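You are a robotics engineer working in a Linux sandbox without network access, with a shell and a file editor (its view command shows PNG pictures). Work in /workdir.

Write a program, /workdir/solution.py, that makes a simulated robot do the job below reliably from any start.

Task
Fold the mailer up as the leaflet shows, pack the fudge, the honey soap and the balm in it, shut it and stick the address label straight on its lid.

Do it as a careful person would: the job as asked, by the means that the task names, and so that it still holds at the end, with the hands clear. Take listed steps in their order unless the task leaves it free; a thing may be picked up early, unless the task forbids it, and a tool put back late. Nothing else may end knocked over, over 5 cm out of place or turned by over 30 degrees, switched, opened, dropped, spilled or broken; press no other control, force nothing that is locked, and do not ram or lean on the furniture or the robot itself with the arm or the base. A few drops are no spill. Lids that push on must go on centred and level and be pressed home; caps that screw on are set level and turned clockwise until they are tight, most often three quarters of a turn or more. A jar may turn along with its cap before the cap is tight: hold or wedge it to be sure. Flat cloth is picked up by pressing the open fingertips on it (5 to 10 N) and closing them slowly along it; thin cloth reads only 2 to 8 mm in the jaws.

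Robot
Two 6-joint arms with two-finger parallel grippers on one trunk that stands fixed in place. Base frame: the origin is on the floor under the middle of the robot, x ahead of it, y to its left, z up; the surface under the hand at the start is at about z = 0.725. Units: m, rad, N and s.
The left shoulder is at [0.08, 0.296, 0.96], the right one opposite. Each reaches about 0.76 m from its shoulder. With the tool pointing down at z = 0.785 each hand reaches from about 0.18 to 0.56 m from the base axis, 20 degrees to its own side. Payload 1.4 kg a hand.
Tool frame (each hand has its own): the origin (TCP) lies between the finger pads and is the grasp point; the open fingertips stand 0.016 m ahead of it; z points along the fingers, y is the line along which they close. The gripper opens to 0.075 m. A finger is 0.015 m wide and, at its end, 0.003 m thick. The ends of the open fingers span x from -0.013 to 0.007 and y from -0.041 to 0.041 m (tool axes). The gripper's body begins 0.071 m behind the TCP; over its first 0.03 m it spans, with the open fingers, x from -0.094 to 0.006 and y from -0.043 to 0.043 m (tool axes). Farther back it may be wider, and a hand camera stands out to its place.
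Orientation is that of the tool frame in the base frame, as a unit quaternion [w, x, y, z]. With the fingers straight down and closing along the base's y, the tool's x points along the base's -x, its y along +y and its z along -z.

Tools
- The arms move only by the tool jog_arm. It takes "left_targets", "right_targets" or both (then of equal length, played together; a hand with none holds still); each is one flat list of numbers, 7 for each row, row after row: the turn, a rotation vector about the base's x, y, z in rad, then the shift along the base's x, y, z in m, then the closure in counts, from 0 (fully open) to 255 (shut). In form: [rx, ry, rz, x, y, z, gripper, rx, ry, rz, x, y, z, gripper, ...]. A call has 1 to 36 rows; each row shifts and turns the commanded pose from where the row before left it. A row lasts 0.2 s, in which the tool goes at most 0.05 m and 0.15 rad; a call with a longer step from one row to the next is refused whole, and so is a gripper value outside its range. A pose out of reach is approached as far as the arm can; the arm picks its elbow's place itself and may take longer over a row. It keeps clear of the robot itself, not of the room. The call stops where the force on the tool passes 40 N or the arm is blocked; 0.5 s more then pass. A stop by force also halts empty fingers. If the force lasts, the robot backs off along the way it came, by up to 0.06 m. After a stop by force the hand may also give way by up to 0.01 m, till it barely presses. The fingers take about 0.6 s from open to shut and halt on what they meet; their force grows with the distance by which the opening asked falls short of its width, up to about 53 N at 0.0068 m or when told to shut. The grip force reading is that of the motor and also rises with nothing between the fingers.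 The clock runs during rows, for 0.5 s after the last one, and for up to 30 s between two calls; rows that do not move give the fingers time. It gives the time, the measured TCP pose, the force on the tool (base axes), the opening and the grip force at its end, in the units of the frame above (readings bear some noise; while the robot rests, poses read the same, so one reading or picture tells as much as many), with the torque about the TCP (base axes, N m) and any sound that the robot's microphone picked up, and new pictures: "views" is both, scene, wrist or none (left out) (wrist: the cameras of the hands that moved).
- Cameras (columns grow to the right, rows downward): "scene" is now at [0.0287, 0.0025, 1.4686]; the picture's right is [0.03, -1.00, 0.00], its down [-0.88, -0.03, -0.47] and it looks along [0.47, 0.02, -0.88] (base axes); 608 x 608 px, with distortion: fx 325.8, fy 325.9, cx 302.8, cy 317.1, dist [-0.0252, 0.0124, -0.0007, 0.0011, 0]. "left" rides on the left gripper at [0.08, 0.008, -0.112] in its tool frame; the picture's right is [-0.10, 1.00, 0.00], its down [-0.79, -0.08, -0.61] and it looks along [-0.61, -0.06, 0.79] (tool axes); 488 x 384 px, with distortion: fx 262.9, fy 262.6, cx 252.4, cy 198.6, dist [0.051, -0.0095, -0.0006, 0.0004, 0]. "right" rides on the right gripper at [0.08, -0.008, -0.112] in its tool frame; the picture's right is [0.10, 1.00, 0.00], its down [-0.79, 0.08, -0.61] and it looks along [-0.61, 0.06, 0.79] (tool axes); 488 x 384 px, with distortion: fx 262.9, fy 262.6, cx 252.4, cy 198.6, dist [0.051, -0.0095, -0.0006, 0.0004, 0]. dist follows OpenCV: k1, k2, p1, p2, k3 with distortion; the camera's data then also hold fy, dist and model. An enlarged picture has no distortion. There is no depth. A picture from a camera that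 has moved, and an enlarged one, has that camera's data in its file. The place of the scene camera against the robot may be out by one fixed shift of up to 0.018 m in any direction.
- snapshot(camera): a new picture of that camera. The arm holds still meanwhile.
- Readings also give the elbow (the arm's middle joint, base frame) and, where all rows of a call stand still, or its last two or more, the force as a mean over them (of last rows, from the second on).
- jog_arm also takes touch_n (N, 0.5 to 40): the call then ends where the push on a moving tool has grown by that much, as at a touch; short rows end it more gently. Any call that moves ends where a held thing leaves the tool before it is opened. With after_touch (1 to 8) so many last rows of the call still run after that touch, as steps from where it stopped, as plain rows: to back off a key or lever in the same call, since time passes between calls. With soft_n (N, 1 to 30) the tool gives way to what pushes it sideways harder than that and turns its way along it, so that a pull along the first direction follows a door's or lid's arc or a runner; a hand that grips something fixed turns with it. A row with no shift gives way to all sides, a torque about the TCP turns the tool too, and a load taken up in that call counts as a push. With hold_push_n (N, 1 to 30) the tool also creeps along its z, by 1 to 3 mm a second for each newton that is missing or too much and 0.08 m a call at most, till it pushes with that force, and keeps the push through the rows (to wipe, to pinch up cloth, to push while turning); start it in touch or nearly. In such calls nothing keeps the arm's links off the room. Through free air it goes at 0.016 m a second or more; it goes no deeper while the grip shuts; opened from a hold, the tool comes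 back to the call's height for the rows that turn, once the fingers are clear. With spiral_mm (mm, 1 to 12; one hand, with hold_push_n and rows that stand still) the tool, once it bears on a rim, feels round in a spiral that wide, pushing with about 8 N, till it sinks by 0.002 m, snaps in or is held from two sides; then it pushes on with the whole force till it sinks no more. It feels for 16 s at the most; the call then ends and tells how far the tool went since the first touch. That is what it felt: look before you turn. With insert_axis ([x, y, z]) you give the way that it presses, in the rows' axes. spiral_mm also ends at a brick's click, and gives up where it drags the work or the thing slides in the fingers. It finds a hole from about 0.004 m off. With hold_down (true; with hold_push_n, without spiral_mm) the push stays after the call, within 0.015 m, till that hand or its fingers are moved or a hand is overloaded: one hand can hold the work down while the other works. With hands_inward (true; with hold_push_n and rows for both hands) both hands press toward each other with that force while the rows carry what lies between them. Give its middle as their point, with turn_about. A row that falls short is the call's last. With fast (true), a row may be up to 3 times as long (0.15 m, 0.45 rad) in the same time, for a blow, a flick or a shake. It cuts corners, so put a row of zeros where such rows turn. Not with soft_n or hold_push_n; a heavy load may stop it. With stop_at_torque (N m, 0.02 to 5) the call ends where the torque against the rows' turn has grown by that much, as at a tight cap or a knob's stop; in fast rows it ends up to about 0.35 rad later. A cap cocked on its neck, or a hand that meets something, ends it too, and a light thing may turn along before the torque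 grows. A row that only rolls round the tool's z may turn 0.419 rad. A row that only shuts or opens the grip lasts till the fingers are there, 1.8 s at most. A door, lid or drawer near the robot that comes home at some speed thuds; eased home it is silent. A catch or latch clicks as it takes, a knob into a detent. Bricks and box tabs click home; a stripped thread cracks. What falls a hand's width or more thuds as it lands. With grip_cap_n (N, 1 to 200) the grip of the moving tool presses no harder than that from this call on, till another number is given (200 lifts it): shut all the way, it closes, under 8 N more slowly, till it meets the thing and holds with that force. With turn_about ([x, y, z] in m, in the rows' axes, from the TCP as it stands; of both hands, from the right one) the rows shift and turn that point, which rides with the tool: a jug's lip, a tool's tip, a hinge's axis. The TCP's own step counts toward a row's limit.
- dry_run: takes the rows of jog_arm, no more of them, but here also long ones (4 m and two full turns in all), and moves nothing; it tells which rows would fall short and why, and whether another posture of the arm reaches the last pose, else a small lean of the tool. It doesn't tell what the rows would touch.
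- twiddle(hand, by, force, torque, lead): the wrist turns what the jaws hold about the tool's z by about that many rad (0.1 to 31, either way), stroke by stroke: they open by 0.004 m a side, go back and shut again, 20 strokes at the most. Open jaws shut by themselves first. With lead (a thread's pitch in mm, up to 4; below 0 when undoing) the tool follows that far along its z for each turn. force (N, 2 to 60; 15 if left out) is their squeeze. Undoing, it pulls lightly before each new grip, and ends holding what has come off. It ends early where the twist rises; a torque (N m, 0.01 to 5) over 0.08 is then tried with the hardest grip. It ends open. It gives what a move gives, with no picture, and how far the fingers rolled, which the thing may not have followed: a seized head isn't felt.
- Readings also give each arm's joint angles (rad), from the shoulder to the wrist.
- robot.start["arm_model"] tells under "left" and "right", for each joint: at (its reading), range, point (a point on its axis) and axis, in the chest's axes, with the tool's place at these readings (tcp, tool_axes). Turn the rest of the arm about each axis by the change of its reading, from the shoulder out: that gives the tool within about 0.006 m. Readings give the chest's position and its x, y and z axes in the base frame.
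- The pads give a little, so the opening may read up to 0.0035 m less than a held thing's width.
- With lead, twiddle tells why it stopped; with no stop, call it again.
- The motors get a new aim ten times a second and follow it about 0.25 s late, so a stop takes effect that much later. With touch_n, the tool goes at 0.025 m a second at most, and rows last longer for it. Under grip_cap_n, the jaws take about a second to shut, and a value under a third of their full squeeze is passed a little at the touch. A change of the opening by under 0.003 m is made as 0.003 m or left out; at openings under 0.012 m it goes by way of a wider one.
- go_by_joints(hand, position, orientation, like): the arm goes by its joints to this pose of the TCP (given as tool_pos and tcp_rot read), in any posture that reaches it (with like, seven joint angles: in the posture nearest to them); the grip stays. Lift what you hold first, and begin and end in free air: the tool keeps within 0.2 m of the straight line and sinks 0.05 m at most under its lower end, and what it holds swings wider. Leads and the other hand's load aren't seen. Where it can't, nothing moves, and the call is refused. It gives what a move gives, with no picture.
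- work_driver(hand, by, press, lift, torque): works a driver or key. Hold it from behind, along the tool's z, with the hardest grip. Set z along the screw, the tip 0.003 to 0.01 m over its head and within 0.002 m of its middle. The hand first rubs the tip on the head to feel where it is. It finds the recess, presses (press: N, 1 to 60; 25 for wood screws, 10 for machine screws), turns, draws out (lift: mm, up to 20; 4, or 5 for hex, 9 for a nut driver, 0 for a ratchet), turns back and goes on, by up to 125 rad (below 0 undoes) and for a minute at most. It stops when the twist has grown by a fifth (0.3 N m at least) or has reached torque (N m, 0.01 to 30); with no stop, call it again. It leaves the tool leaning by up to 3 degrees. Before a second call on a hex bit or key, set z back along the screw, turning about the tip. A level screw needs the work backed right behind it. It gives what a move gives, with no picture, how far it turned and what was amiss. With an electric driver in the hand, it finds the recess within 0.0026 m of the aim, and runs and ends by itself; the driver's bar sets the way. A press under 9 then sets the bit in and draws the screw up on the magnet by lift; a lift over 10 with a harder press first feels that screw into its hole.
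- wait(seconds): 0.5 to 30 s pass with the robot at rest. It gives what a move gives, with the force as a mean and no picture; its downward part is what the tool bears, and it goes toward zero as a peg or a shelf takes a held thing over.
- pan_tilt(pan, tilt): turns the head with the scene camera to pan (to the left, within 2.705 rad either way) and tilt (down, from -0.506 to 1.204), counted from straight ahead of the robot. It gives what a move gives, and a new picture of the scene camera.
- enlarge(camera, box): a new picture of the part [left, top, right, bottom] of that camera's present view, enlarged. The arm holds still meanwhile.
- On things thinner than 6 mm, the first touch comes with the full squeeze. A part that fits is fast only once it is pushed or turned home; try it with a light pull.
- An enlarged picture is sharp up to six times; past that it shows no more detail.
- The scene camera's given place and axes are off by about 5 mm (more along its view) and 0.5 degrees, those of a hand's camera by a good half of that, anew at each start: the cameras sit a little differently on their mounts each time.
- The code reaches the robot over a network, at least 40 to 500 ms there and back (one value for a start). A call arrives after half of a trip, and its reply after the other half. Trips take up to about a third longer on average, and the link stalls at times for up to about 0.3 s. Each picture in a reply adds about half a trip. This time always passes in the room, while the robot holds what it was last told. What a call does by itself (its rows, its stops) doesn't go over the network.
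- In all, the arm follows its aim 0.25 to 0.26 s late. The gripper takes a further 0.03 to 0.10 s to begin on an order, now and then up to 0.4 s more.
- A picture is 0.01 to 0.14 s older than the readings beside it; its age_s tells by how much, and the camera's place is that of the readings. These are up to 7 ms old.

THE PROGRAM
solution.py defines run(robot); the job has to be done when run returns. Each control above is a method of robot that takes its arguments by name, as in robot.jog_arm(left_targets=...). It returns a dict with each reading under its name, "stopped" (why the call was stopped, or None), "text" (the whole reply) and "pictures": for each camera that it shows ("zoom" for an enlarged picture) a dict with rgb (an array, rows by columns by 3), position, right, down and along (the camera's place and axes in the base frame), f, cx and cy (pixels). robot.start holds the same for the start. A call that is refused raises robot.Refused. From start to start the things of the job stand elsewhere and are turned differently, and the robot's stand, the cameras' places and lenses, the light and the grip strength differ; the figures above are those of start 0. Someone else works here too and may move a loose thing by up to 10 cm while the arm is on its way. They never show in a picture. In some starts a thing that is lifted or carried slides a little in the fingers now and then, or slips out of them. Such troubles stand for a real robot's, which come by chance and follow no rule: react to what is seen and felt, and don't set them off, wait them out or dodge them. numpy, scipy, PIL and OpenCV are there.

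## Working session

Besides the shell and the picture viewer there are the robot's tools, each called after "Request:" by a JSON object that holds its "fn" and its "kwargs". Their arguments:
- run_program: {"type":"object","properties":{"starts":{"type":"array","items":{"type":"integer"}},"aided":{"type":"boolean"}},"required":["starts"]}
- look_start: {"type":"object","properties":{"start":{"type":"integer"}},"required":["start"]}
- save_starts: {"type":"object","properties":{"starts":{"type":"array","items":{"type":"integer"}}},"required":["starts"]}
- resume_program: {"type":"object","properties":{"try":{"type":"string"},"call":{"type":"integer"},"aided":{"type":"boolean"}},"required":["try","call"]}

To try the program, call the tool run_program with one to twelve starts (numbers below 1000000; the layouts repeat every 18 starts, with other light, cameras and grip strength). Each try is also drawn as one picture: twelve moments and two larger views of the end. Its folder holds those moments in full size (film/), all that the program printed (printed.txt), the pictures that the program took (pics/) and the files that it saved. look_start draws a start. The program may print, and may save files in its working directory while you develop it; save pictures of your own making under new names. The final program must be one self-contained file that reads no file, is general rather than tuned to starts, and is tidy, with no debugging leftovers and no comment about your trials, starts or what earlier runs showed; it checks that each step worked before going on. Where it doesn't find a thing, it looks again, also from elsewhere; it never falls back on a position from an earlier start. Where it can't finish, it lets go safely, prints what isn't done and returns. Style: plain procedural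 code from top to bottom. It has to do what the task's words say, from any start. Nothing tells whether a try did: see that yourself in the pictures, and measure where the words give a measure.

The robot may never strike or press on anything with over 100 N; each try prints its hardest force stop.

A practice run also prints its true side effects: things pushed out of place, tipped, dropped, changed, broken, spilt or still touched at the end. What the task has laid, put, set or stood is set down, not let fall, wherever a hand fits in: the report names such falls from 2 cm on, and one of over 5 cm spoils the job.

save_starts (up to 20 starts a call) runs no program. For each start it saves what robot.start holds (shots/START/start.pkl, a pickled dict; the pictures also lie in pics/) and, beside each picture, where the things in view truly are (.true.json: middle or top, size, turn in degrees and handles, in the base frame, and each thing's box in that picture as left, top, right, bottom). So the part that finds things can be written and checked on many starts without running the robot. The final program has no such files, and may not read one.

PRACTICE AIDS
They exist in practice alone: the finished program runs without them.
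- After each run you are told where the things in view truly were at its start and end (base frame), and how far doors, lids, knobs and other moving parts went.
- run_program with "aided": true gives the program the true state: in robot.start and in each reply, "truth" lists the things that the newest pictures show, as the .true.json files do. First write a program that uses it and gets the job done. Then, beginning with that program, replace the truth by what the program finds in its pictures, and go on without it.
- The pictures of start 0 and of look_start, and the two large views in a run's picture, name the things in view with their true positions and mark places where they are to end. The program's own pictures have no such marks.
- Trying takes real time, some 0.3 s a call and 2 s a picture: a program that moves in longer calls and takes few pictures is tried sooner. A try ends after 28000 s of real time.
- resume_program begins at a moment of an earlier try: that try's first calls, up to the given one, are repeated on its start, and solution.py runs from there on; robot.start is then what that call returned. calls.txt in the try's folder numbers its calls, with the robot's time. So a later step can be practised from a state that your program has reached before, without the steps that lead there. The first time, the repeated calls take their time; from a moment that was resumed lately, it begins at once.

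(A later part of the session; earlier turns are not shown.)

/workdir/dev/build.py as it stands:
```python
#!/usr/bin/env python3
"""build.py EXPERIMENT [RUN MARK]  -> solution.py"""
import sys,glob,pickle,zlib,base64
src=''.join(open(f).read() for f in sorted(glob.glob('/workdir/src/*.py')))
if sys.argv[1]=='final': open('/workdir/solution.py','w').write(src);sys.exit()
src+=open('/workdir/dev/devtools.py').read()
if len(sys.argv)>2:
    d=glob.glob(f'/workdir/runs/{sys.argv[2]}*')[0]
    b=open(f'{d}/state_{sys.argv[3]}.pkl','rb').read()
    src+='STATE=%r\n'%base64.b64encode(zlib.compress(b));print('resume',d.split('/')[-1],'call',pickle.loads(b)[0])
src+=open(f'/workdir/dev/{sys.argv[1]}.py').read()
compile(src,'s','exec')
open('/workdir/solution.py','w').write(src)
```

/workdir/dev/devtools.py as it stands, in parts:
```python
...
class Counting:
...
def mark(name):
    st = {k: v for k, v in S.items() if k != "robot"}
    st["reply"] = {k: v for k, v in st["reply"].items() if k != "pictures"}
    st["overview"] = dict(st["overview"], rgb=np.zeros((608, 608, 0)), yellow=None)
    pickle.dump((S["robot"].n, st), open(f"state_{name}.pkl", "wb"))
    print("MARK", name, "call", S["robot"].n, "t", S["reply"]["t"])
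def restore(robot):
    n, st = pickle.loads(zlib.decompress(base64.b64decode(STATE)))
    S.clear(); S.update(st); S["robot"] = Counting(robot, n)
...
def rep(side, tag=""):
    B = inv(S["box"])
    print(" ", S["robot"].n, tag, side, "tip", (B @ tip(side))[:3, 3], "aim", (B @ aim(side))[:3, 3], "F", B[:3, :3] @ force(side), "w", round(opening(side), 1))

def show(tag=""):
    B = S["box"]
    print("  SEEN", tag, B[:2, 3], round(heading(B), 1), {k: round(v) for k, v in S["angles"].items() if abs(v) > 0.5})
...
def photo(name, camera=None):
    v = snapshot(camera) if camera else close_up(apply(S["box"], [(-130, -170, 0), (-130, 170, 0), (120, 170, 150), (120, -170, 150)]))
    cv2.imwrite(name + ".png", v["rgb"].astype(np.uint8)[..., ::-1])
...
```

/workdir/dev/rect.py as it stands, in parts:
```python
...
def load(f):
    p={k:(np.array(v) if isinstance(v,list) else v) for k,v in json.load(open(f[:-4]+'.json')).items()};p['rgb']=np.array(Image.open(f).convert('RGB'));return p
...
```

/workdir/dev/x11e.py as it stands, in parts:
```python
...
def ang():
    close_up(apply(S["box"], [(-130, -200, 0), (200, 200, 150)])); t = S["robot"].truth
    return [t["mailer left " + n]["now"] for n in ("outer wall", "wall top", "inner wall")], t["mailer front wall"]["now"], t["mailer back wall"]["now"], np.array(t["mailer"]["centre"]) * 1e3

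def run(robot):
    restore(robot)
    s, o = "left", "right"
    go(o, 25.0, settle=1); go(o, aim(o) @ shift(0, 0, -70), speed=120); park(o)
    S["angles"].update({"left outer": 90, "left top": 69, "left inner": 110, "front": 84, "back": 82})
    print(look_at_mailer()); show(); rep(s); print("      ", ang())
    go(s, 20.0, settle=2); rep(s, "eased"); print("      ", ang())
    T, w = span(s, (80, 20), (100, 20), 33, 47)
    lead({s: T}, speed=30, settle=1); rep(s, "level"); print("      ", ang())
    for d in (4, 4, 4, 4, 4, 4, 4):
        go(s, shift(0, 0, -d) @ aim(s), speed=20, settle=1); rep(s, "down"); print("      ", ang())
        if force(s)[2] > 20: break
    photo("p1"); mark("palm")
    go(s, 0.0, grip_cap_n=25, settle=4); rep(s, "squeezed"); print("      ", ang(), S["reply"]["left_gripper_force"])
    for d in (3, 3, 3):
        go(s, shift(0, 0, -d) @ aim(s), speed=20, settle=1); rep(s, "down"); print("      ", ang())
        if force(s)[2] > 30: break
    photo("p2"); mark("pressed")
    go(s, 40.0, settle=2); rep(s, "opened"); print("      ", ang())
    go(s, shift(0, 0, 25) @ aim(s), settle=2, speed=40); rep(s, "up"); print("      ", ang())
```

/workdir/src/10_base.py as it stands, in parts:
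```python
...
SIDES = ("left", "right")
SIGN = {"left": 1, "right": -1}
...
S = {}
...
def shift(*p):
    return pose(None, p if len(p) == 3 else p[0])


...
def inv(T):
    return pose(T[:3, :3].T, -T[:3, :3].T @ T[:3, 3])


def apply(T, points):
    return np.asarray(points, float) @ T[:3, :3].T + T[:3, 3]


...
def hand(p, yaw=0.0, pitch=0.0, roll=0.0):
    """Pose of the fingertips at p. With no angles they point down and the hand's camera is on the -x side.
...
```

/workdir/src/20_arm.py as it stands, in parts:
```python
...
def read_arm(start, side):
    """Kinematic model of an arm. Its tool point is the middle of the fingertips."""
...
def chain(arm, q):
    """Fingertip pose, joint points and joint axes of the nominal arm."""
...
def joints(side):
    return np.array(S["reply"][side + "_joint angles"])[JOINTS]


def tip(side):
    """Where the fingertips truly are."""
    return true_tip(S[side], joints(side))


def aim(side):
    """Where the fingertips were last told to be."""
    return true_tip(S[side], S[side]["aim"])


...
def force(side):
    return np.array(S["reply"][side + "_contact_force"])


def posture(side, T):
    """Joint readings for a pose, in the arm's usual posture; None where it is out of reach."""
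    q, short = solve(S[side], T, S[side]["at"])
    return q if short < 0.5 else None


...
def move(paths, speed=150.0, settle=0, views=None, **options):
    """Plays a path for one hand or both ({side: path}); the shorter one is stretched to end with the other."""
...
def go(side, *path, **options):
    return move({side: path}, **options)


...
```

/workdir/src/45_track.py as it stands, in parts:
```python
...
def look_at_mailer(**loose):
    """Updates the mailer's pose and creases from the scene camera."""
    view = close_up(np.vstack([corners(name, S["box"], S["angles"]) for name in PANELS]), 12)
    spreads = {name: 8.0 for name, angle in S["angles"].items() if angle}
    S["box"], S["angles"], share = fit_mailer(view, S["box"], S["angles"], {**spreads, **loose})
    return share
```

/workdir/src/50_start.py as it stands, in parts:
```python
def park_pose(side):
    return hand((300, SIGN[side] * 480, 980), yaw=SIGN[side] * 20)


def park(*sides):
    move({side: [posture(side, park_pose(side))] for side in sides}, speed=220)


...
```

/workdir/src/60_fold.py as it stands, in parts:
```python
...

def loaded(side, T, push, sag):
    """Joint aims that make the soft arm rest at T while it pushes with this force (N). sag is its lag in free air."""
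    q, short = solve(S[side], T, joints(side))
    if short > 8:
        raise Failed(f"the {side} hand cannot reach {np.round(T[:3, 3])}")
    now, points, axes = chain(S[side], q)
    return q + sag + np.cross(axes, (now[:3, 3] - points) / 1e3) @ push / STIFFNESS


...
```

View /workdir/pics/m.png

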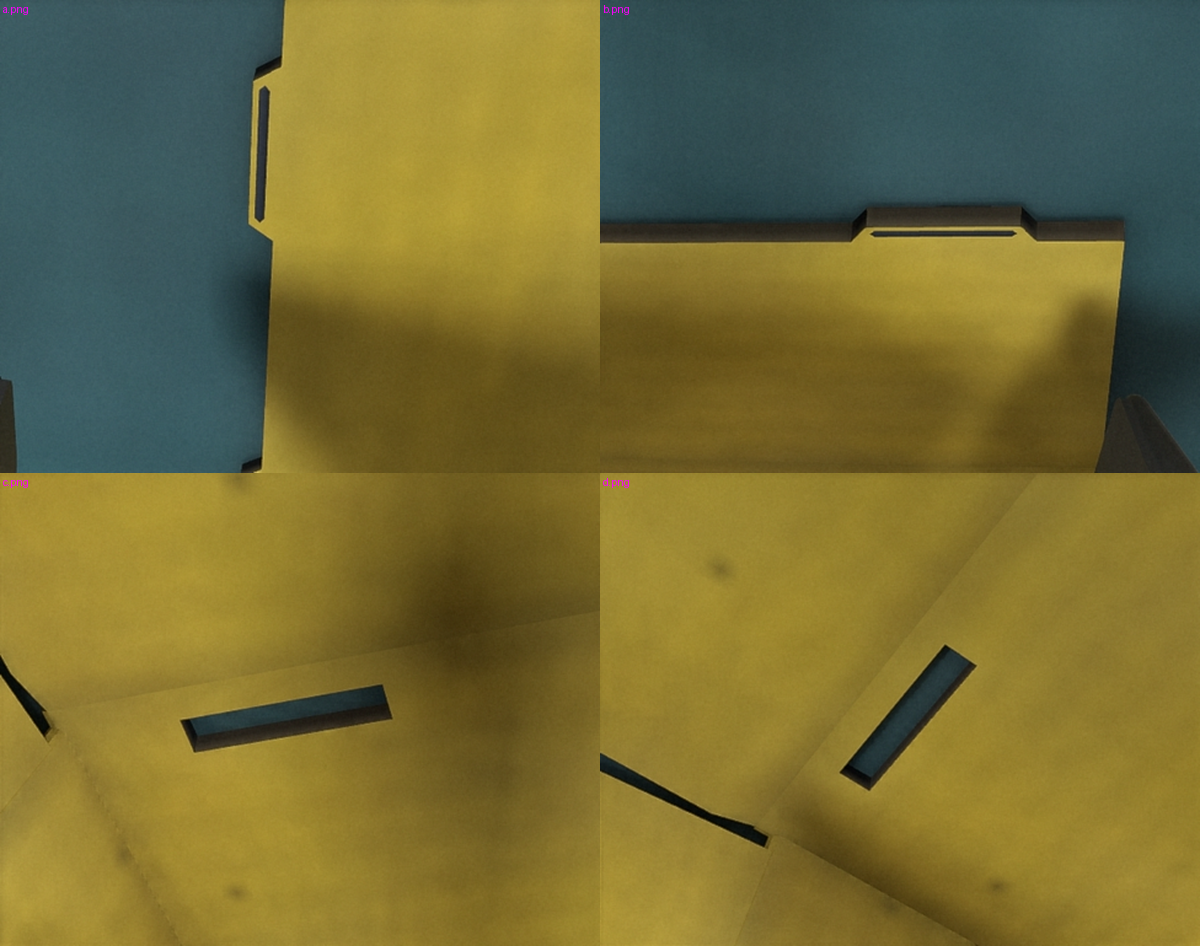

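```bash
cd /workdir && python3 - <<'EOF'
s=open('src/60_fold.py').read()
s=s.replace('''def loaded(side, T, push, sag):
    """Joint aims that make the soft arm rest at T while it pushes with this force (N). sag is its lag in free air."""''','''def loaded(side, T, push, sag, point=(0, 0, 0)):
    """Joint aims that make the soft arm rest at T while a point of the hand pushes with this force (N). sag is its lag in free air."""''')
s=s.replace("np.cross(axes, (now[:3, 3] - points) / 1e3) @ push","np.cross(axes, (apply(now, point) - points) / 1e3) @ push")
open('src/60_fold.py','w').write(s)
s=open('dev/x11d.py').read()
head=s[:s.index('def run(robot)')]
open('dev/x11e.py','w').write(head+'''
def run(robot):
    restore(robot)
    s, o = "left", "right"
    go(s, 0.0, grip_cap_n=10, settle=4); rep(s, "squeezed"); print("      ", ang(), S["reply"]["left_gripper_force"])
    go(o, 25.0, settle=1); go(o, aim(o) @ shift(0, 0, -70), speed=120); park(o)
    S["angles"].update({"left outer": 90, "left top": 69, "left inner": 110, "front": 84, "back": 82})
    print(look_at_mailer()); show(); rep(s); print("      ", ang())
    p = apply(inv(S["box"]), tip(s)[:3, 3])
    sag = np.zeros(6)
    palm = (6, 0, -75)
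    pitch = next(a for a in range(30, 70) if apply(hand(p, 0, a), palm)[2] < 68); print("pitch", pitch)
    T = S["box"] @ hand((p[0], 90, p[2]), 0, pitch)
    for f in (0, 8, 16, 22, 28, 33):
        go(s, loaded(s, T, -f * Z, sag, palm), speed=30, settle=1); rep(s, f); print("      ", ang(), apply(inv(S["box"]) @ tip(s), palm))
        if force(s)[2] > 31: break
    photo("p2"); mark("pressed")
    go(s, loaded(s, T, 0 * Z, sag, palm), speed=30, settle=1); rep(s, "relaxed"); print("      ", ang())
    go(s, 30.0, settle=2); rep(s, "opened"); print("      ", ang())
''')
EOF
python3 dev/build.py x11e 057 roll
```

```text
resume 057_start0 call 379
```

Request:
{"fn": "resume_program", "kwargs": {"try": "057_start0", "call": 379, "aided": true}}

```text
start 0: the program ran to its end; ended at 504 s after 24 calls; force stops 0; side effects: gift left side is still touched; gift left inner is still touched; hp fudge was dropped, not set down; fudge was let fall 15 cm into its place; picture: runs/060_start0/film.png
truly, at the start (base frame, m): mailer middle [0.406, -0.031, 0.726], turned -90.0 degrees; fudge middle [0.55, 0.192, 0.734], turned 158.0 degrees; mailer inside top [0.41, -0.031, 0.728], turned -90.0 degrees; honey soap middle [0.38, 0.367, 0.734], turned -55.0 degrees; balm middle [0.502, 0.295, 0.734], turned 175.0 degrees; address label middle [0.464, -0.336, 0.8], turned -123.0 degrees; mailer left inner wall middle [0.405, 0.164, 0.726], turned to 0.0 degrees (shut 90.0, open 0.0); mailer left wall top middle [0.405, 0.129, 0.726], turned to 0.0 degrees (shut 90.0, open 0.0); mailer left outer wall middle [0.406, 0.094, 0.726], turned to -0.0 degrees (shut 90.0, open 0.0); label feeder middle [0.498, -0.358, 0.762], turned -123.0 degrees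; mailer left front ear middle [0.319, 0.084, 0.726], turned to -0.0 degrees (shut 90.0, open 0.0); mailer left back ear middle [0.492, 0.085, 0.726], turned to 0.0 degrees (shut 90.0, open 0.0); mailer left lid wing middle [0.58, 0.075, 0.726], turned to 0.0 degrees (shut 90.0, open 0.0); mailer front wall middle [0.318, -0.031, 0.726], turned to 0.0 degrees (shut 90.0, open 0.0); mailer right inner wall middle [0.406, -0.225, 0.726], turned to 0.0 degrees (shut 90.0, open 0.0); mailer back wall middle [0.494, -0.03, 0.726], turned to -0.0 degrees (shut 90.0, open 0.0)
truly, at the end (base frame, m): mailer middle [0.405, 0.005, 0.726], turned -88.0 degrees; fudge middle [0.455, 0.325, 0.734], turned -99.0 degrees; mailer inside top [0.409, 0.006, 0.728], turned -88.0 degrees; honey soap middle [0.389, 0.321, 0.734], turned -54.0 degrees; balm middle [0.498, 0.275, 0.734], turned 176.0 degrees; address label middle [0.464, -0.336, 0.8], turned -123.0 degrees; mailer left inner wall middle [0.403, 0.082, 0.765], turned to 95.2 degrees (shut 90.0, open 0.0); mailer left outer wall middle [0.402, 0.1, 0.758], turned to 88.5 degrees (shut 90.0, open 0.0); mailer left wall top middle [0.402, 0.097, 0.791], turned to 61.9 degrees (shut 90.0, open 0.0); mailer left front ear middle [0.367, 0.095, 0.759], turned to 89.3 degrees (shut 90.0, open 0.0); mailer back wall middle [0.465, 0.007, 0.758], turned to 82.5 degrees (shut 90.0, open 0.0); mailer left lid wing middle [0.49, 0.112, 0.839], turned to 17.3 degrees (shut 90.0, open 0.0); mailer front wall middle [0.345, 0.004, 0.758], turned to 84.0 degrees (shut 90.0, open 0.0); mailer lid middle [0.499, 0.008, 0.835], turned to -24.9 degrees (shut 90.0, open 0.0); mailer right back ear middle [0.473, -0.107, 0.756], turned to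 -10.0 degrees (shut 90.0, open 0.0); mailer tuck flap middle [0.544, 0.01, 0.905], turned to -1.0 degrees (shut 90.0, open 0.0)
truly, parts that move: mailer left inner wall turns from 90 (shut) to 0 (open) degrees: 0 at the start, 0 to 113.3 on the way, 95.2 at the end; mailer left wall top turns from 90 (shut) to 0 (open) degrees: 0 at the start, 0 to 70.6 on the way, 61.9 at the end; mailer left outer wall turns from 90 (shut) to 0 (open) degrees: -0 at the start, -0 to 90.4 on the way, 88.5 at the end; mailer left front ear turns from 90 (shut) to 0 (open) degrees: -0 at the start, -0 to 90 on the way, 89.3 at the end; mailer left back ear turns from 90 (shut) to 0 (open) degrees: 0 at the start, 0 to 90.4 on the way, 89.2 at the end; mailer left lid wing turns from 90 (shut) to 0 (open) degrees: 0 at the start, 0 to 17.4 on the way, 17.3 at the end; mailer front wall turns from 90 (shut) to 0 (open) degrees: 0 at the start, 0 to 89.6 on the way, 84 at the end; mailer right inner wall turns from 90 (shut) to 0 (open) degrees: 0 at the start, 0 to 0 on the way, 0 at the end
  380 squeezed left tip [38.5 84.3 25. ] aim [38.3 85.8 24.4] F [-0.2  1.4 -0.1] w 9.7
       ([90.4, 68.0, 112.0], 89.6, 82.4, array([403.,   2., 727.])) 17.6
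0.6880733944954128
  SEEN  [427.  -4.] 2.0 {'left wing': 17, 'back': 84, 'lid': -27, 'front': 85, 'left front ear': 88, 'left back ear': 91, 'left outer': 94, 'left top': 69, 'left inner': 110}
  385  left tip [28.6 91.5 26.4] aim [26.4 95.2 24.4] F [-1.   0.8 -0.5] w 9.1
       ([90.3, 66.7, 113.2], 89.5, 82.4, array([406.,  -1., 727.]))
pitch 52
  387 0 left tip [28.9 90.3 27.5] aim [28.6 90.  26.4] F [-0.3 -1.2  2.3] w 9.1
       ([90.1, 66.6, 113.3], 89.3, 82.4, array([406.,  -2., 728.])) [-33.8  90.2  69. ]
  389 8 left tip [25.5 90.7 24.1] aim [18.6 96.5 16.4] F [0.5 0.3 7.3] w 9.1
       ([90.1, 66.7, 113.3], 89.2, 82.4, array([404.,  -2., 726.])) [-36.8  90.7  66.2]
  391 16 left tip [24.6 90.7 22.8] aim [  8.2 103.4   7.1] F [ 2.6 -1.1  7.9] w 9.1
       ([90.1, 67.1, 112.9], 89.2, 82.4, array([404.,  -2., 727.])) [-37.6  90.9  65.2]
  393 22 left tip [24.2 90.9 21.5] aim [  0.1 108.8   0.6] F [-1.2  1.2 13.8] w 9.1
       ([90.2, 69.4, 110.6], 89.2, 82.4, array([404.,  -2., 726.])) [-37.7  90.9  64.2]
  395 28 left tip [22.1 92.  20. ] aim [ -8.1 114.3  -5.6] F [ 1.8 -1.9 12.3] w 9.1
       ([90.1, 69.8, 110.3], 89.1, 82.5, array([404.,  -2., 727.])) [-39.6  92.2  63. ]
  397 33 left tip [21.4 93.5 19. ] aim [-15.1 119.  -10.5] F [ 4.1 -2.9 12.1] w 9.1
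       ([90.0, 70.3, 109.8], 89.0, 82.5, array([404.,  -2., 726.])) [-40.1  93.4  62.4]
MARK pressed call 399 t 493.5
  400 relaxed left tip [27.  89.4 25.7] aim [28.6 90.  26.4] F [0.5 0.5 0. ] w 9.1
       ([90.0, 70.6, 109.5], 88.7, 82.6, array([404.,  -2., 727.]))
  402 opened left tip [29.2 89.4 26.8] aim [28.6 90.  26.4] F [ 0.3 -0.7 -0.8] w 30.2
       ([88.5, 61.9, 95.2], 84.0, 82.5, array([405.,   5., 726.]))
```

```bash
cd /workdir && python3 - <<'EOF'
s=open('dev/x11d.py').read()
head=s[:s.index('def run(robot)')]
open('dev/x11f.py','w').write(head+'''
def run(robot):
    restore(robot)
    s, o = "left", "right"
    print(np.degrees(S[s]["aim"] - joints(s)), S["reply"]["left_torque"], np.degrees(joints(s)))
    for cap in (8, 6, 4, 2):
        go(s, 0.0, grip_cap_n=cap, settle=4); rep(s, cap); print("      ", ang(), S["reply"]["left_gripper_force"])
    for d in (4, 4, 4):
        go(s, shift(0, 0, -d) @ aim(s), speed=20, settle=1); rep(s, "down"); print("      ", ang(), np.degrees(S[s]["aim"] - joints(s)), S["reply"]["left_torque"])
        if force(s)[2] > 30: break
    go(s, 16.0, settle=2); rep(s, "opened"); print("      ", ang())
    go(s, 30.0, settle=2); rep(s, "opened"); print("      ", ang())
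    go(s, tip(s), settle=2, speed=30); rep(s, "relaxed"); print("      ", ang())
    go(s, shift(0, 0, 20) @ tip(s), settle=2, speed=30); rep(s, "up"); print("      ", ang())
''')
EOF
python3 dev/build.py x11f 060 pressed
```

```text
resume 060_start0 call 399
```

Request:
{"fn": "resume_program", "kwargs": {"try": "060_start0", "call": 399, "aided": true}}

```text
start 0: the program ran to its end; ended at 513 s after 22 calls; force stops 1, the hardest at 45 N; side effects: hp fudge was dropped, not set down; fudge was let fall 15 cm into its place; picture: runs/061_start0/film.png
truly, at the start (base frame, m): mailer middle [0.406, -0.031, 0.726], turned -90.0 degrees; fudge middle [0.55, 0.192, 0.734], turned 158.0 degrees; mailer inside top [0.41, -0.031, 0.728], turned -90.0 degrees; honey soap middle [0.38, 0.367, 0.734], turned -55.0 degrees; balm middle [0.502, 0.295, 0.734], turned 175.0 degrees; address label middle [0.464, -0.336, 0.8], turned -123.0 degrees; mailer left inner wall middle [0.405, 0.164, 0.726], turned to 0.0 degrees (shut 90.0, open 0.0); mailer left wall top middle [0.405, 0.129, 0.726], turned to 0.0 degrees (shut 90.0, open 0.0); mailer left outer wall middle [0.406, 0.094, 0.726], turned to -0.0 degrees (shut 90.0, open 0.0); label feeder middle [0.498, -0.358, 0.762], turned -123.0 degrees; mailer left front ear middle [0.319, 0.084, 0.726], turned to -0.0 degrees (shut 90.0, open 0.0); mailer left back ear middle [0.492, 0.085, 0.726], turned to 0.0 degrees (shut 90.0, open 0.0); mailer left lid wing middle [0.58, 0.075, 0.726], turned to 0.0 degrees (shut 90.0, open 0.0); mailer front wall middle [0.318, -0.031, 0.726], turned to 0.0 degrees (shut 90.0, open 0.0); mailer right inner wall middle [0.406, -0.225, 0.726], turned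 to 0.0 degrees (shut 90.0, open 0.0); mailer back wall middle [0.494, -0.03, 0.726], turned to -0.0 degrees (shut 90.0, open 0.0)
truly, at the end (base frame, m): mailer middle [0.401, 0.006, 0.726], turned -89.0 degrees; fudge middle [0.455, 0.325, 0.734], turned -99.0 degrees; mailer inside top [0.405, 0.006, 0.728], turned -89.0 degrees; honey soap middle [0.389, 0.321, 0.734], turned -54.0 degrees; balm middle [0.498, 0.275, 0.734], turned 176.0 degrees; address label middle [0.464, -0.336, 0.8], turned -123.0 degrees; mailer left inner wall middle [0.4, 0.092, 0.759], turned to 89.2 degrees (shut 90.0, open 0.0); mailer left outer wall middle [0.4, 0.099, 0.758], turned to 89.5 degrees (shut 90.0, open 0.0); mailer left wall top middle [0.4, 0.096, 0.79], turned to 90.1 degrees (shut 90.0, open 0.0); mailer left front ear middle [0.368, 0.096, 0.757], turned to 89.5 degrees (shut 90.0, open 0.0); mailer back wall middle [0.459, 0.007, 0.758], turned to 87.9 degrees (shut 90.0, open 0.0); mailer left lid wing middle [0.478, 0.111, 0.842], turned to 17.3 degrees (shut 90.0, open 0.0); mailer front wall middle [0.344, 0.005, 0.758], turned to 88.9 degrees (shut 90.0, open 0.0); mailer lid middle [0.485, 0.007, 0.838], turned to -25.2 degrees (shut 90.0, open 0.0); mailer tuck flap middle [0.524, 0.007, 0.912], turned to -1.0 degrees (shut 90.0, open 0.0); mailer right back ear middle [0.465, -0.108, 0.756], turned to -10.0 degrees (shut 90.0, open 0.0)
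truly, parts that move: mailer left inner wall turns from 90 (shut) to 0 (open) degrees: 0 at the start, 0 to 113.3 on the way, 89.2 at the end; mailer left wall top turns from 90 (shut) to 0 (open) degrees: 0 at the start, 0 to 91.2 on the way, 90.1 at the end; mailer left outer wall turns from 90 (shut) to 0 (open) degrees: -0 at the start, -0 to 90.4 on the way, 89.5 at the end; mailer left front ear turns from 90 (shut) to 0 (open) degrees: -0 at the start, -0 to 90 on the way, 89.5 at the end; mailer left back ear turns from 90 (shut) to 0 (open) degrees: 0 at the start, 0 to 90.4 on the way, 89.5 at the end; mailer left lid wing turns from 90 (shut) to 0 (open) degrees: 0 at the start, 0 to 17.4 on the way, 17.3 at the end; mailer front wall turns from 90 (shut) to 0 (open) degrees: 0 at the start, 0 to 89.6 on the way, 88.9 at the end; mailer right inner wall turns from 90 (shut) to 0 (open) degrees: 0 at the start, 0 to 0 on the way, 0 at the end
[-0.   1.   0.6  9.4 -2.8 -0.9] [0.05, 0.27, 0.1] [ 42.1  33.2 135.1 -32.3 122.8  34. ]
  400 8 left tip [21.3 93.3 19. ] aim [-15.1 119.  -10.5] F [ 2.7 -3.6 12.3] w 9.1
       ([90.0, 70.8, 109.3], 88.9, 82.6, array([404.,  -2., 726.])) 9.5
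  402 6 left tip [21.3 93.3 19. ] aim [-15.1 119.  -10.5] F [ 3.6 -1.9 12.7] w 9.1
       ([89.9, 71.2, 108.9], 88.9, 82.6, array([404.,  -2., 726.])) 9.2
  404 4 left tip [20.6 93.5 18.5] aim [-15.1 119.  -10.5] F [ 4.2 -3.  11.9] w 9.1
       ([89.9, 72.1, 108.1], 88.9, 82.7, array([404.,  -2., 727.])) 5.6
  406 2 left tip [20.6 93.5 18.5] aim [-15.1 119.  -10.5] F [ 4.2 -4.  11.5] w 9.1
       ([89.9, 72.7, 107.4], 88.9, 82.7, array([403.,  -2., 727.])) 5.9
   [note] 408 heard: click, click
  408 down left tip [21.1 94.8 16.4] aim [-15.1 119.  -14.5] F [-3.   0.7 24.4] w 9.3
       ([89.9, 80.0, 100.3], 88.9, 83.2, array([403.,  -2., 726.])) [-0.   1.4  0.7  8.6 -3.1 -0.8] [-0.03, 0.94, 0.14]
  410 down left tip [20.3 96.1 12.2] aim [-15.1 119.  -18.5] F [-4.7  0.2 29.9] w 9.3
       ([89.9, 86.3, 94.1], 88.9, 87.8, array([403.,  -2., 727.])) [ 0.   1.6  0.7  8.  -3.2 -0.8] [0.09, 1.22, 0.26]
   [stop] 412 stopped in row 2 (left hand): the force on the tool passed its limit at 45 N (the readings are from after the stop); the commanded pose is now the mea
  412 down left tip [29.9 90.  22.2] aim [29.9 90.  22.2] F [-2.9  0.6 15.7] w 9.5
       ([89.7, 91.2, 89.3], 88.9, 87.9, array([406.,  -4., 727.])) [0. 0. 0. 0. 0. 0.] [0.05, 1.19, -0.08]
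  414 opened left tip [30.1 87.5 22.5] aim [29.9 90.  22.2] F [-2.8  0.1 11.3] w 16.3
       ([89.5, 90.1, 89.2], 88.9, 87.9, array([405.,  -3., 727.]))
  416 opened left tip [30.9 87.3 23.1] aim [29.9 90.  22.2] F [-2.5  0.6 11.7] w 30.2
       ([89.5, 90.1, 89.2], 88.9, 87.9, array([405.,  -2., 735.]))
  418 relaxed left tip [30.5 85.9 22.8] aim [30.9 87.3 23.1] F [-1.8 -1.4  9.3] w 30.2
       ([89.5, 90.1, 89.2], 88.9, 87.9, array([405.,  -2., 734.]))
  420 up left tip [21.6 92.7 29.6] aim [30.5 85.9 42.8] F [ 0.3 -1.1 -2.2] w 30.4
       ([89.5, 90.1, 89.2], 88.9, 87.9, array([401.,   6., 726.]))
```

```bash
cd /workdir
cat > dev/x13.py <<'EOF'
def run(robot):
    robot = Counting(robot, 0)
    S.clear(); S.update(robot=robot, reply=robot.start, scene=np.eye(4))
    for side in SIDES: S[side] = read_arm(robot.start, side)
    move({side: [(park_pose(side), 0.0)] for side in SIDES}, speed=220)
    rng = np.random.default_rng(1); data = []
    last = {s: S[s]["aim"] for s in SIDES}
    for k in range(45):
        goal = {}
        for s in SIDES:
            while True:
                g = SIGN[s]
                T = hand((rng.uniform(300, 480), g * rng.uniform(170, 330), rng.uniform(930, 980)), g * rng.uniform(-90, 30), rng.uniform(0, 45), g * rng.uniform(-70, 20))
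                q = posture(s, T)
                if q is not None and apply(T, (0, 0, -200))[1] * g > 150: break
            goal[s] = [q]
        move(goal, speed=220, settle=1)
        data.append({s: (last[s], S[s]["aim"], joints(s), force(s)) for s in SIDES})
        last = {s: S[s]["aim"] for s in SIDES}
    pickle.dump((data, {s: S[s] for s in SIDES}), open("sag.pkl", "wb"))
EOF
python3 dev/build.py x13
```

```text
(no output)
```

Request:
{"fn": "run_program", "kwargs": {"starts": [0,1,2]}}

```text
start 0: the program ran to its end; ended at 128 s after 46 calls; force stops 0; side effects: none; picture: runs/062_start0/film.png
truly, at the start (base frame, m): mailer middle [0.406, -0.031, 0.726], turned -90.0 degrees; fudge middle [0.55, 0.192, 0.734], turned 158.0 degrees; mailer inside top [0.41, -0.031, 0.728], turned -90.0 degrees; honey soap middle [0.38, 0.367, 0.734], turned -55.0 degrees; balm middle [0.502, 0.295, 0.734], turned 175.0 degrees; address label middle [0.464, -0.336, 0.8], turned -123.0 degrees; mailer left inner wall middle [0.405, 0.164, 0.726], turned to 0.0 degrees (shut 90.0, open 0.0); mailer left wall top middle [0.405, 0.129, 0.726], turned to 0.0 degrees (shut 90.0, open 0.0); mailer left outer wall middle [0.406, 0.094, 0.726], turned to -0.0 degrees (shut 90.0, open 0.0); label feeder middle [0.498, -0.358, 0.762], turned -123.0 degrees; mailer left front ear middle [0.319, 0.084, 0.726], turned to -0.0 degrees (shut 90.0, open 0.0); mailer left back ear middle [0.492, 0.085, 0.726], turned to 0.0 degrees (shut 90.0, open 0.0); mailer left lid wing middle [0.58, 0.075, 0.726], turned to 0.0 degrees (shut 90.0, open 0.0); mailer front wall middle [0.318, -0.031, 0.726], turned to 0.0 degrees (shut 90.0, open 0.0); mailer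 right inner wall middle [0.406, -0.225, 0.726], turned to 0.0 degrees (shut 90.0, open 0.0); mailer back wall middle [0.494, -0.03, 0.726], turned to -0.0 degrees (shut 90.0, open 0.0)
truly, at the end (base frame, m): mailer middle [0.406, -0.031, 0.726], turned -90.0 degrees; fudge middle [0.55, 0.192, 0.734], turned 158.0 degrees; mailer inside top [0.41, -0.031, 0.728], turned -90.0 degrees; honey soap middle [0.38, 0.367, 0.734], turned -55.0 degrees; balm middle [0.502, 0.295, 0.734], turned 175.0 degrees; address label middle [0.464, -0.336, 0.8], turned -123.0 degrees; label feeder middle [0.498, -0.358, 0.762], turned -123.0 degrees; mailer right inner wall middle [0.406, -0.225, 0.726], turned to 0.0 degrees (shut 90.0, open 0.0); mailer left inner wall middle [0.405, 0.164, 0.726], turned to 0.0 degrees (shut 90.0, open 0.0); mailer right wall top middle [0.406, -0.19, 0.726], turned to 0.0 degrees (shut 90.0, open 0.0); mailer left wall top middle [0.405, 0.129, 0.726], turned to 0.0 degrees (shut 90.0, open 0.0); mailer right front ear middle [0.319, -0.146, 0.726], turned to -0.0 degrees (shut 90.0, open 0.0); mailer right outer wall middle [0.406, -0.156, 0.726], turned to -0.0 degrees (shut 90.0, open 0.0); mailer left outer wall middle [0.406, 0.094, 0.726], turned to -0.0 degrees (shut 90.0, open 0.0); mailer left front ear middle [0.319, 0.084, 0.726], turned to -0.0 degrees (shut 90.0, open 0.0); mailer left back ear middle [0.492, 0.085, 0.726], turned to 0.0 degrees (shut 90.0, open 0.0)
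truly, parts that move: mailer left inner wall turns from 90 (shut) to 0 (open) degrees: 0 at the start, 0 to 0 on the way, 0 at the end; mailer left wall top turns from 90 (shut) to 0 (open) degrees: 0 at the start, 0 to 0 on the way, 0 at the end; mailer left outer wall turns from 90 (shut) to 0 (open) degrees: -0 at the start, -0 to -0 on the way, -0 at the end; mailer left front ear turns from 90 (shut) to 0 (open) degrees: -0 at the start, -0 to -0 on the way, -0 at the end; mailer left back ear turns from 90 (shut) to 0 (open) degrees: 0 at the start, 0 to 0 on the way, 0 at the end; mailer left lid wing turns from 90 (shut) to 0 (open) degrees: 0 at the start, 0 to 0 on the way, 0 at the end; mailer front wall turns from 90 (shut) to 0 (open) degrees: 0 at the start, 0 to 0 on the way, 0 at the end; mailer right inner wall turns from 90 (shut) to 0 (open) degrees: 0 at the start, 0 to 0 on the way, 0 at the end

start 1: the program ran to its end; ended at 126 s after 46 calls; force stops 0; side effects: none; picture: runs/062_start1/film.png
truly, at the start (base frame, m): mailer middle [0.337, -0.008, 0.726], turned -115.0 degrees; fudge middle [0.491, 0.413, 0.734], turned 173.0 degrees; mailer inside top [0.341, -0.009, 0.728], turned -115.0 degrees; honey soap middle [0.326, 0.395, 0.734], turned 41.0 degrees; balm middle [0.422, 0.311, 0.734], turned -79.0 degrees; address label middle [0.413, -0.265, 0.8], turned -107.0 degrees; mailer right outer wall middle [0.284, -0.121, 0.727], turned to 0.0 degrees (shut 90.0, open 0.0); mailer back wall middle [0.417, -0.045, 0.726], turned to 0.0 degrees (shut 90.0, open 0.0); mailer right back ear middle [0.367, -0.149, 0.727], turned to 0.0 degrees (shut 90.0, open 0.0); mailer right wall top middle [0.269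, -0.152, 0.727], turned to 0.0 degrees (shut 90.0, open 0.0); mailer front wall middle [0.258, 0.03, 0.726], turned to 0.0 degrees (shut 90.0, open 0.0); mailer right front ear middle [0.21, -0.075, 0.727], turned to -0.0 degrees (shut 90.0, open 0.0); mailer right inner wall middle [0.255, -0.183, 0.727], turned to 0.0 degrees (shut 90.0, open 0.0); mailer left front ear middle [0.308, 0.133, 0.727], turned to 0.0 degrees (shut 90.0, open 0.0); mailer lid middle [0.495, -0.082, 0.727], turned to 0.0 degrees (shut 90.0, open 0.0); mailer right lid wing middle [0.451, -0.177, 0.727], turned to -0.0 degrees (shut 90.0, open 0.0)
truly, at the end (base frame, m): mailer middle [0.337, -0.008, 0.726], turned -115.0 degrees; fudge middle [0.491, 0.413, 0.734], turned 173.0 degrees; mailer inside top [0.341, -0.009, 0.728], turned -115.0 degrees; honey soap middle [0.326, 0.395, 0.734], turned 41.0 degrees; balm middle [0.422, 0.311, 0.734], turned -79.0 degrees; address label middle [0.413, -0.265, 0.8], turned -107.0 degrees; label feeder middle [0.451, -0.277, 0.762], turned -107.0 degrees; mailer left inner wall middle [0.42, 0.168, 0.727], turned to 0.0 degrees (shut 90.0, open 0.0); mailer right inner wall middle [0.255, -0.183, 0.727], turned to 0.0 degrees (shut 90.0, open 0.0); mailer left wall top middle [0.405, 0.137, 0.727], turned to 0.0 degrees (shut 90.0, open 0.0); mailer left front ear middle [0.308, 0.133, 0.727], turned to 0.0 degrees (shut 90.0, open 0.0); mailer right wall top middle [0.269, -0.152, 0.727], turned to 0.0 degrees (shut 90.0, open 0.0); mailer right back ear middle [0.367, -0.149, 0.727], turned to 0.0 degrees (shut 90.0, open 0.0); mailer left outer wall middle [0.391, 0.105, 0.727], turned to 0.0 degrees (shut 90.0, open 0.0); mailer right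 lid wing middle [0.451, -0.177, 0.727], turned to -0.0 degrees (shut 90.0, open 0.0); mailer right outer wall middle [0.284, -0.121, 0.727], turned to 0.0 degrees (shut 90.0, open 0.0)
truly, parts that move: mailer right outer wall turns from 90 (shut) to 0 (open) degrees: 0 at the start, 0 to 0 on the way, 0 at the end; mailer back wall turns from 90 (shut) to 0 (open) degrees: 0 at the start, 0 to 0 on the way, 0 at the end; mailer right back ear turns from 90 (shut) to 0 (open) degrees: 0 at the start, 0 to 0 on the way, 0 at the end; mailer right wall top turns from 90 (shut) to 0 (open) degrees: 0 at the start, 0 to 0 on the way, 0 at the end; mailer front wall turns from 90 (shut) to 0 (open) degrees: 0 at the start, 0 to 0 on the way, 0 at the end; mailer right front ear turns from 90 (shut) to 0 (open) degrees: -0 at the start, -0 to -0 on the way, -0 at the end; mailer right inner wall turns from 90 (shut) to 0 (open) degrees: 0 at the start, 0 to 0 on the way, 0 at the end; mailer left front ear turns from 90 (shut) to 0 (open) degrees: 0 at the start, 0 to 0 on the way, 0 at the end

start 2: the program ran to its end; ended at 125 s after 46 calls; force stops 0; side effects: none; picture: runs/062_start2/film.png
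truly, at the start (base frame, m): mailer middle [0.371, -0.03, 0.726], turned -70.0 degrees; fudge middle [0.318, 0.319, 0.734], turned 156.0 degrees; mailer inside top [0.375, -0.029, 0.728], turned -70.0 degrees; honey soap middle [0.419, 0.416, 0.734], turned 41.0 degrees; balm middle [0.516, 0.304, 0.734], turned -77.0 degrees; address label middle [0.325, -0.293, 0.8], turned -122.0 degrees; mailer front wall middle [0.289, -0.06, 0.726], turned to 0.0 degrees (shut 90.0, open 0.0); mailer left front ear middle [0.251, 0.048, 0.726], turned to -0.0 degrees (shut 90.0, open 0.0); mailer left inner wall middle [0.305, 0.152, 0.726], turned to 0.0 degrees (shut 90.0, open 0.0); mailer left outer wall middle [0.329, 0.087, 0.726], turned to -0.0 degrees (shut 90.0, open 0.0); mailer right front ear middle [0.329, -0.168, 0.726], turned to -0.0 degrees (shut 90.0, open 0.0); mailer left wall top middle [0.317, 0.12, 0.726], turned to 0.0 degrees (shut 90.0, open 0.0); mailer left back ear middle [0.414, 0.107, 0.726], turned to 0.0 degrees (shut 90.0, open 0.0); mailer right outer wall middle [0.414, -0.148, 0.726], turned to -0.0 degrees (shut 90.0, open 0.0); mailer back wall middle [0.454, 0.0, 0.726], turned to -0.0 degrees (shut 90.0, open 0.0); mailer right wall top middle [0.426, -0.181, 0.726], turned to 0.0 degrees (shut 90.0, open 0.0)
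truly, at the end (base frame, m): mailer middle [0.371, -0.03, 0.726], turned -70.0 degrees; fudge middle [0.318, 0.319, 0.734], turned 156.0 degrees; mailer inside top [0.375, -0.029, 0.728], turned -70.0 degrees; honey soap middle [0.419, 0.416, 0.734], turned 41.0 degrees; balm middle [0.516, 0.304, 0.734], turned -77.0 degrees; address label middle [0.325, -0.293, 0.8], turned -122.0 degrees; label feeder middle [0.359, -0.315, 0.762], turned -122.0 degrees; mailer right inner wall middle [0.437, -0.213, 0.726], turned to 0.0 degrees (shut 90.0, open 0.0); mailer right front ear middle [0.329, -0.168, 0.726], turned to -0.0 degrees (shut 90.0, open 0.0); mailer left inner wall middle [0.305, 0.152, 0.726], turned to 0.0 degrees (shut 90.0, open 0.0); mailer right wall top middle [0.426, -0.181, 0.726], turned to 0.0 degrees (shut 90.0, open 0.0); mailer left wall top middle [0.317, 0.12, 0.726], turned to 0.0 degrees (shut 90.0, open 0.0); mailer right outer wall middle [0.414, -0.148, 0.726], turned to -0.0 degrees (shut 90.0, open 0.0); mailer left back ear middle [0.414, 0.107, 0.726], turned to 0.0 degrees (shut 90.0, open 0.0); mailer left lid wing middle [0.5, 0.128, 0.726], turned to 0.0 degrees (shut 90.0, open 0.0); mailer left outer wall middle [0.329, 0.087, 0.726], turned to -0.0 degrees (shut 90.0, open 0.0)
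truly, parts that move: mailer front wall turns from 90 (shut) to 0 (open) degrees: 0 at the start, 0 to 0 on the way, 0 at the end; mailer left front ear turns from 90 (shut) to 0 (open) degrees: -0 at the start, -0 to -0 on the way, -0 at the end; mailer left inner wall turns from 90 (shut) to 0 (open) degrees: 0 at the start, 0 to 0 on the way, 0 at the end; mailer left outer wall turns from 90 (shut) to 0 (open) degrees: -0 at the start, -0 to -0 on the way, -0 at the end; mailer right front ear turns from 90 (shut) to 0 (open) degrees: -0 at the start, -0 to -0 on the way, -0 at the end; mailer left wall top turns from 90 (shut) to 0 (open) degrees: 0 at the start, 0 to 0 on the way, 0 at the end; mailer left back ear turns from 90 (shut) to 0 (open) degrees: 0 at the start, 0 to 0 on the way, 0 at the end; mailer right outer wall turns from 90 (shut) to 0 (open) degrees: -0 at the start, -0 to -0 on the way, -0 at the end
```

```bash
cd /workdir && cat > dev/o7.py <<'EOF'
exec(open('/workdir/dev/off.py').read())
np.set_printoptions(precision=2,suppress=True)
for r in (0,1,2):
    data,arms=pickle.load(open(f'/workdir/runs/062_start{r}/sag.pkl','rb'))
    for s in SIDES:
        arm=arms[s]
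        lag=np.degrees([d[s][1]-d[s][2] for d in data]);sg=np.array([np.tanh((d[s][1]-d[s][0])/0.03) for d in data])
        J=[];JT=[]
        for d in data:
            T,p,a=chain(arm,d[s][2]);J.append(np.cross(a,(apply(T,(-30,0,-110))-p)/1e3)[:,2]);JT.append(np.cross(a,(T[:3,3]-p)))
        J=np.array(J);JT=np.array(JT)
        out=[];res=[];resg=[]
        for j in range(6):
            A=np.c_[J[:,j],sg[:,j]];c=np.linalg.lstsq(A,lag[:,j],rcond=1e-6)[0];out.append(c);res.append(lag[:,j]-A@c);resg.append(lag[:,j]-J[:,j]*c[0])
        res=np.array(res).T;resg=np.array(resg).T;out=np.array(out)
        tipe=lambda L:np.sqrt((np.einsum('nj,njk->nk',np.radians(L),JT)**2).mean(0))
        print(r,s,'grav',out[:,0],'fric',out[:,1],'res',res.std(0),'tip raw',tipe(lag),'grav only',tipe(resg),'both',tipe(res))
EOF
python3 dev/o7.py
```

```text
0 left grav [ 0.    0.02  0.21  2.08  2.36 20.4 ] fric [0.04 0.19 0.18 0.36 0.38 0.32] res [0.14 0.21 0.29 0.27 0.2  0.24] tip raw [1.29 0.94 1.2 ] grav only [1.01 0.89 0.83] both [0.83 0.64 0.81]
0 right grav [ 0.    0.18 -0.19 -0.42  2.63  5.12] fric [0.01 0.13 0.17 0.21 0.31 0.36] res [0.15 0.26 0.37 0.31 0.15 0.25] tip raw [1.15 1.2  1.03] grav only [1.16 1.1  0.96] both [0.87 0.77 0.79]
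1 left grav [ 0.   -0.51  0.85  0.91  3.09  9.21] fric [0.   0.13 0.18 0.37 0.25 0.33] res [0.21 0.23 0.31 0.28 0.21 0.29] tip raw [1.51 1.01 1.3 ] grav only [0.96 1.05 1.16] both [0.93 1.   1.07]
1 right grav [ 0.   -0.24  0.12  1.36  0.18  4.7 ] fric [0.06 0.07 0.11 0.16 0.3  0.32] res [0.19 0.29 0.38 0.34 0.13 0.27] tip raw [1.33 1.35 1.17] grav only [1.23 1.34 1.17] both [1.09 1.28 1.06]
2 left grav [ 0.   -0.04  0.2   2.05  3.56  0.99] fric [0.05 0.16 0.14 0.24 0.3  0.35] res [0.11 0.17 0.2  0.23 0.17 0.19] tip raw [0.88 0.86 0.92] grav only [0.66 0.83 0.59] both [0.48 0.49 0.54]
2 right grav [ 0.    0.12  0.15 -1.14  1.74 -8.57] fric [0.05 0.15 0.11 0.26 0.32 0.32] res [0.14 0.18 0.23 0.21 0.16 0.23] tip raw [0.95 1.02 1.04] grav only [0.99 1.02 0.82] both [0.75 0.62 0.52]
```

```bash
cd /workdir
grep -n "def lift_edge" -A 32 runs/035_start0/solution.py | cut -c1-200; grep -n "def bear_down" -A 14 runs/035_start0/solution.py | cut -c1-200;  grep -n "^def run" -A 30 runs/035_start0/solution.py | cut -c1-220; grep -v "^truly" runs/035_start0/printed.txt | cut -c1-200 | head -30
```

```text
694:def bear_down(side, spot, load):
695-    """From just above a spot, sets the fingertips on it and presses with about this force."""
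696-    steer(side, shift(0, 0, 5) @ spot)
697-    free = force(side)[2]
698-    go(side, shift(0, 0, -5 - load / 6) @ aim(side), speed=40, settle=2)
699-    for _ in range(3):
700-        missing = load - (force(side)[2] - free)
701-        rep(side, f"bear {free:.1f}")
702-        if abs(missing) < 0.2 * load:
703-            break
704-        go(side, shift(0, 0, -np.clip(missing / 4, -2, 3)) @ aim(side), speed=40, settle=2)
705-
706-
707-def ease_off(*sides, rise=60):
708-    """Lets the arms' springs relax and lifts the hands."""
806:def run(robot):
807-    restore(robot)
808-    global rep
809-    rep = lambda *a: None
810-    s, o, B = "left", "right", S["box"]
811-    H = B @ hand((140, 35, CARD), 40, 32, 0)
812-    P = B @ hand((186, 143, 0), 0, 5, -15)
813-    move({o: [(posture(o, shift(0, 0, 80) @ H), 0.0)], s: [(posture(s, shift(0, 0, 80) @ P), 0.0)]}, speed=220)
814-    move({o: [shift(0, 0, 5) @ H], s: [shift(0, 0, 15) @ P]}, settle=1)
815-    bear_down(o, H, 20)
816-    slid = shift((tip(o) - H)[:3, 3] * (1, 1, 0))
817-    B = S["box"] = slid @ B; P = slid @ P
818-    go(s, shift(0, 0, 5) @ P, settle=1)
819-    bear_down(s, P, 3)
820-    def st(t):
821-        print("  ", t, "tip", (inv(B) @ tip(s))[:3, 3], "aim", (inv(B) @ aim(s))[:3, 3], "F", force(s), "H", (inv(B) @ tip(o))[:3, 3], force(o)[2], end=" "); truth()
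822-    st("down"); mark("down")
823-    z = (inv(B) @ aim(s))[2, 3]
824-    go(s, *[B @ hand((186, v, z + dz), 0, 5, -15) for v, dz in ((128, 1.5), (114, 4))], speed=30, settle=1); st("in")
825-    go(s, *[B @ hand((186, v, z + dz), 0, 5, -15) for v, dz in ((114, 6), (114, 8), (114, 11), (114, 16))], speed=30, settle=1); st("up")
826-    for a in (20, 28, 36):
827-        r = np.radians(a)
828-        go(s, B @ hand((186, 114 - 54 * (1 - np.cos(r)), z + 6 + 54 * np.sin(r)), 0, 5, -15), speed=30, settle=1); st(a)
829-    pause(3)
830-    go(s, B @ hand((186, 150, 40), 0, 5, -15), speed=60, settle=1); st("free")
831-    if S["robot"].fresh["mailer left lid wing"]["now"] < 4: return
832-    ease_off(o)
833-    park(*SIDES); look_at_mailer(**{"left wing": 20}); show(); B = S["box"]; mark("wing")
834-    H = B @ hand((-25, -5, CARD), 90, 15, -8)
835-    P = B @ hand((178, 146, 6), 0, 5, -45)
836-    move({o: [(posture(o, shift(0, 0, 80) @ H), 0.0)], s: [(posture(s, shift(0, 20, 60) @ P), 0.0)]}, speed=220)
   down tip [184.2 142.4   2.5] aim [184.4 142.3   2.6] F [0.9 1.8 3.2] H [140.2  35.1   4.1] 15.3 T 81  box[325, 11, 727],-83,0 Lt=1
MARK down call 81 t 136.8
   in tip [184.4 134.3   2.1] aim [186.  114.    6.6] F [-3.9  8.3  1.1] H [141.5  34.3   3.5] 13.1 T 83  box[326, 13, 727],-84,0 Lt=1
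   up tip [185.6 133.7  10.7] aim [186.  114.   18.6] F [ 0.3  6.8 -2.9] H [141.5  34.3   3.5] 14.7 T 85  box[326, 13, 727],-84,0 Lw=8 Lt=1
   20 tip [185.4 131.3  18.9] aim [186.  110.7  27.1] F [-0.5  6.7 -1.9] H [141.5  34.3   3.5] 14.4 T 87  box[326, 13, 727],-84,0 Lw=18 Lt=1
   28 tip [185.  128.2  26.2] aim [186.  107.7  34. ] F [-0.9  6.6 -0.4] H [141.8  34.5   3.7] 14.7 T 89  box[326, 13, 727],-84,0 Lw=26 Lt=1
   36 tip [185.4 124.1  34. ] aim [186.  103.7  40.4] F [-0.6  6.5  0.9] H [141.8  34.5   3.7] 13.8 T 91  box[326, 13, 727],-84,0 Lw=36 Lt=1
   free tip [183.2 150.6  37.4] aim [186. 150.  40.] F [ 4.2 -0.5 -1. ] H [141.6  34.8   3.7] 13.8 T 94  box[326, 13, 727],-84,0 Lw=16 Lt=1
  SEEN  [351.3  16.1] 5.2 {'left wing': 16}
MARK wing call 98 t 158.3
   holder tip [175.6 141.4  12.9] aim [184.8 154.7 -10. ] F [-6.2  3.  17.2] H [-25.8  -7.6   1.2] 20.4 T 107  box[330, 17, 726],-85,0 Lw=16
MARK holder call 107 t 170.4
   under tip [177.9 121.4  12.7] aim [178. 122.   7.] F [-2.4  2.4  7.6] H [-21.3  -8.    1.5] 18.1 T 109  box[335, 15, 726],-89,0 Lw=16
   roll tip [175.2 111.9  35.1] aim [175. 108.  40.] F [ 1.4  1.2 -0.5] H [-21.9  -7.5   1.5] 19.1 T 111  box[335, 15, 726],-89,0 B=2 Lw=38
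   in tip [162.2  95.2  48.5] aim [160.  92.  55.] F [-1.6  1.7  1.5] H [-21.3  -8.    1.5] 19.3 T 114  box[335, 15, 726],-89,0 B=4 Lw=59 L=2
   45 tip [117.8  77.4  52. ] aim [117.7  76.   53.5] F [-3.1 -1.5  2.2] H [-20.9  -7.6   1.6] 19.4 T 117  box[335, 15, 726],-89,0 Lw=28 Lt=1
   65 tip [87.3 78.  51. ] aim [88.6 76.  54.9] F [ 2.8  2.2 -2.5] H [-21.5  -7.1   1.6] 19.8 T 120  box[335, 15, 726],-89,0 Lw=28 Lt=1
   90 tip [61.1 77.1 54.4] aim [63.  76.  55.5] F [ 3.2  0.9 -2.5] H [-20.9  -7.6   1.6] 18.8 T 123  box[335, 15, 726],-89,0 Lw=28 Lt=1
   115 tip [39.2 76.7 50.3] aim [40.4 76.  51.4] F [ 1.7  0.3 -2. ] H [-21.5  -7.1   1.6] 18.9 T 126  box[335, 15, 726],-89,0 Lw=28 Lt=1
   130 tip [26.7 77.2 44.7] aim [28.1 76.  45.5] F [ 2.1  0.9 -2. ] H [-21.5  -7.1   1.6] 18.8 T 129  box[335, 15, 726],-89,0 Lt=1
   142 tip [16.9 77.3 37. ] aim [19.5 76.  38.6] F [ 2.  -0.4 -1.5] H [-21.5  -7.1   1.6] 18.4 T 132  box[335, 15, 726],-89,0 Lt=1
MARK over call 133 t 187.3
```

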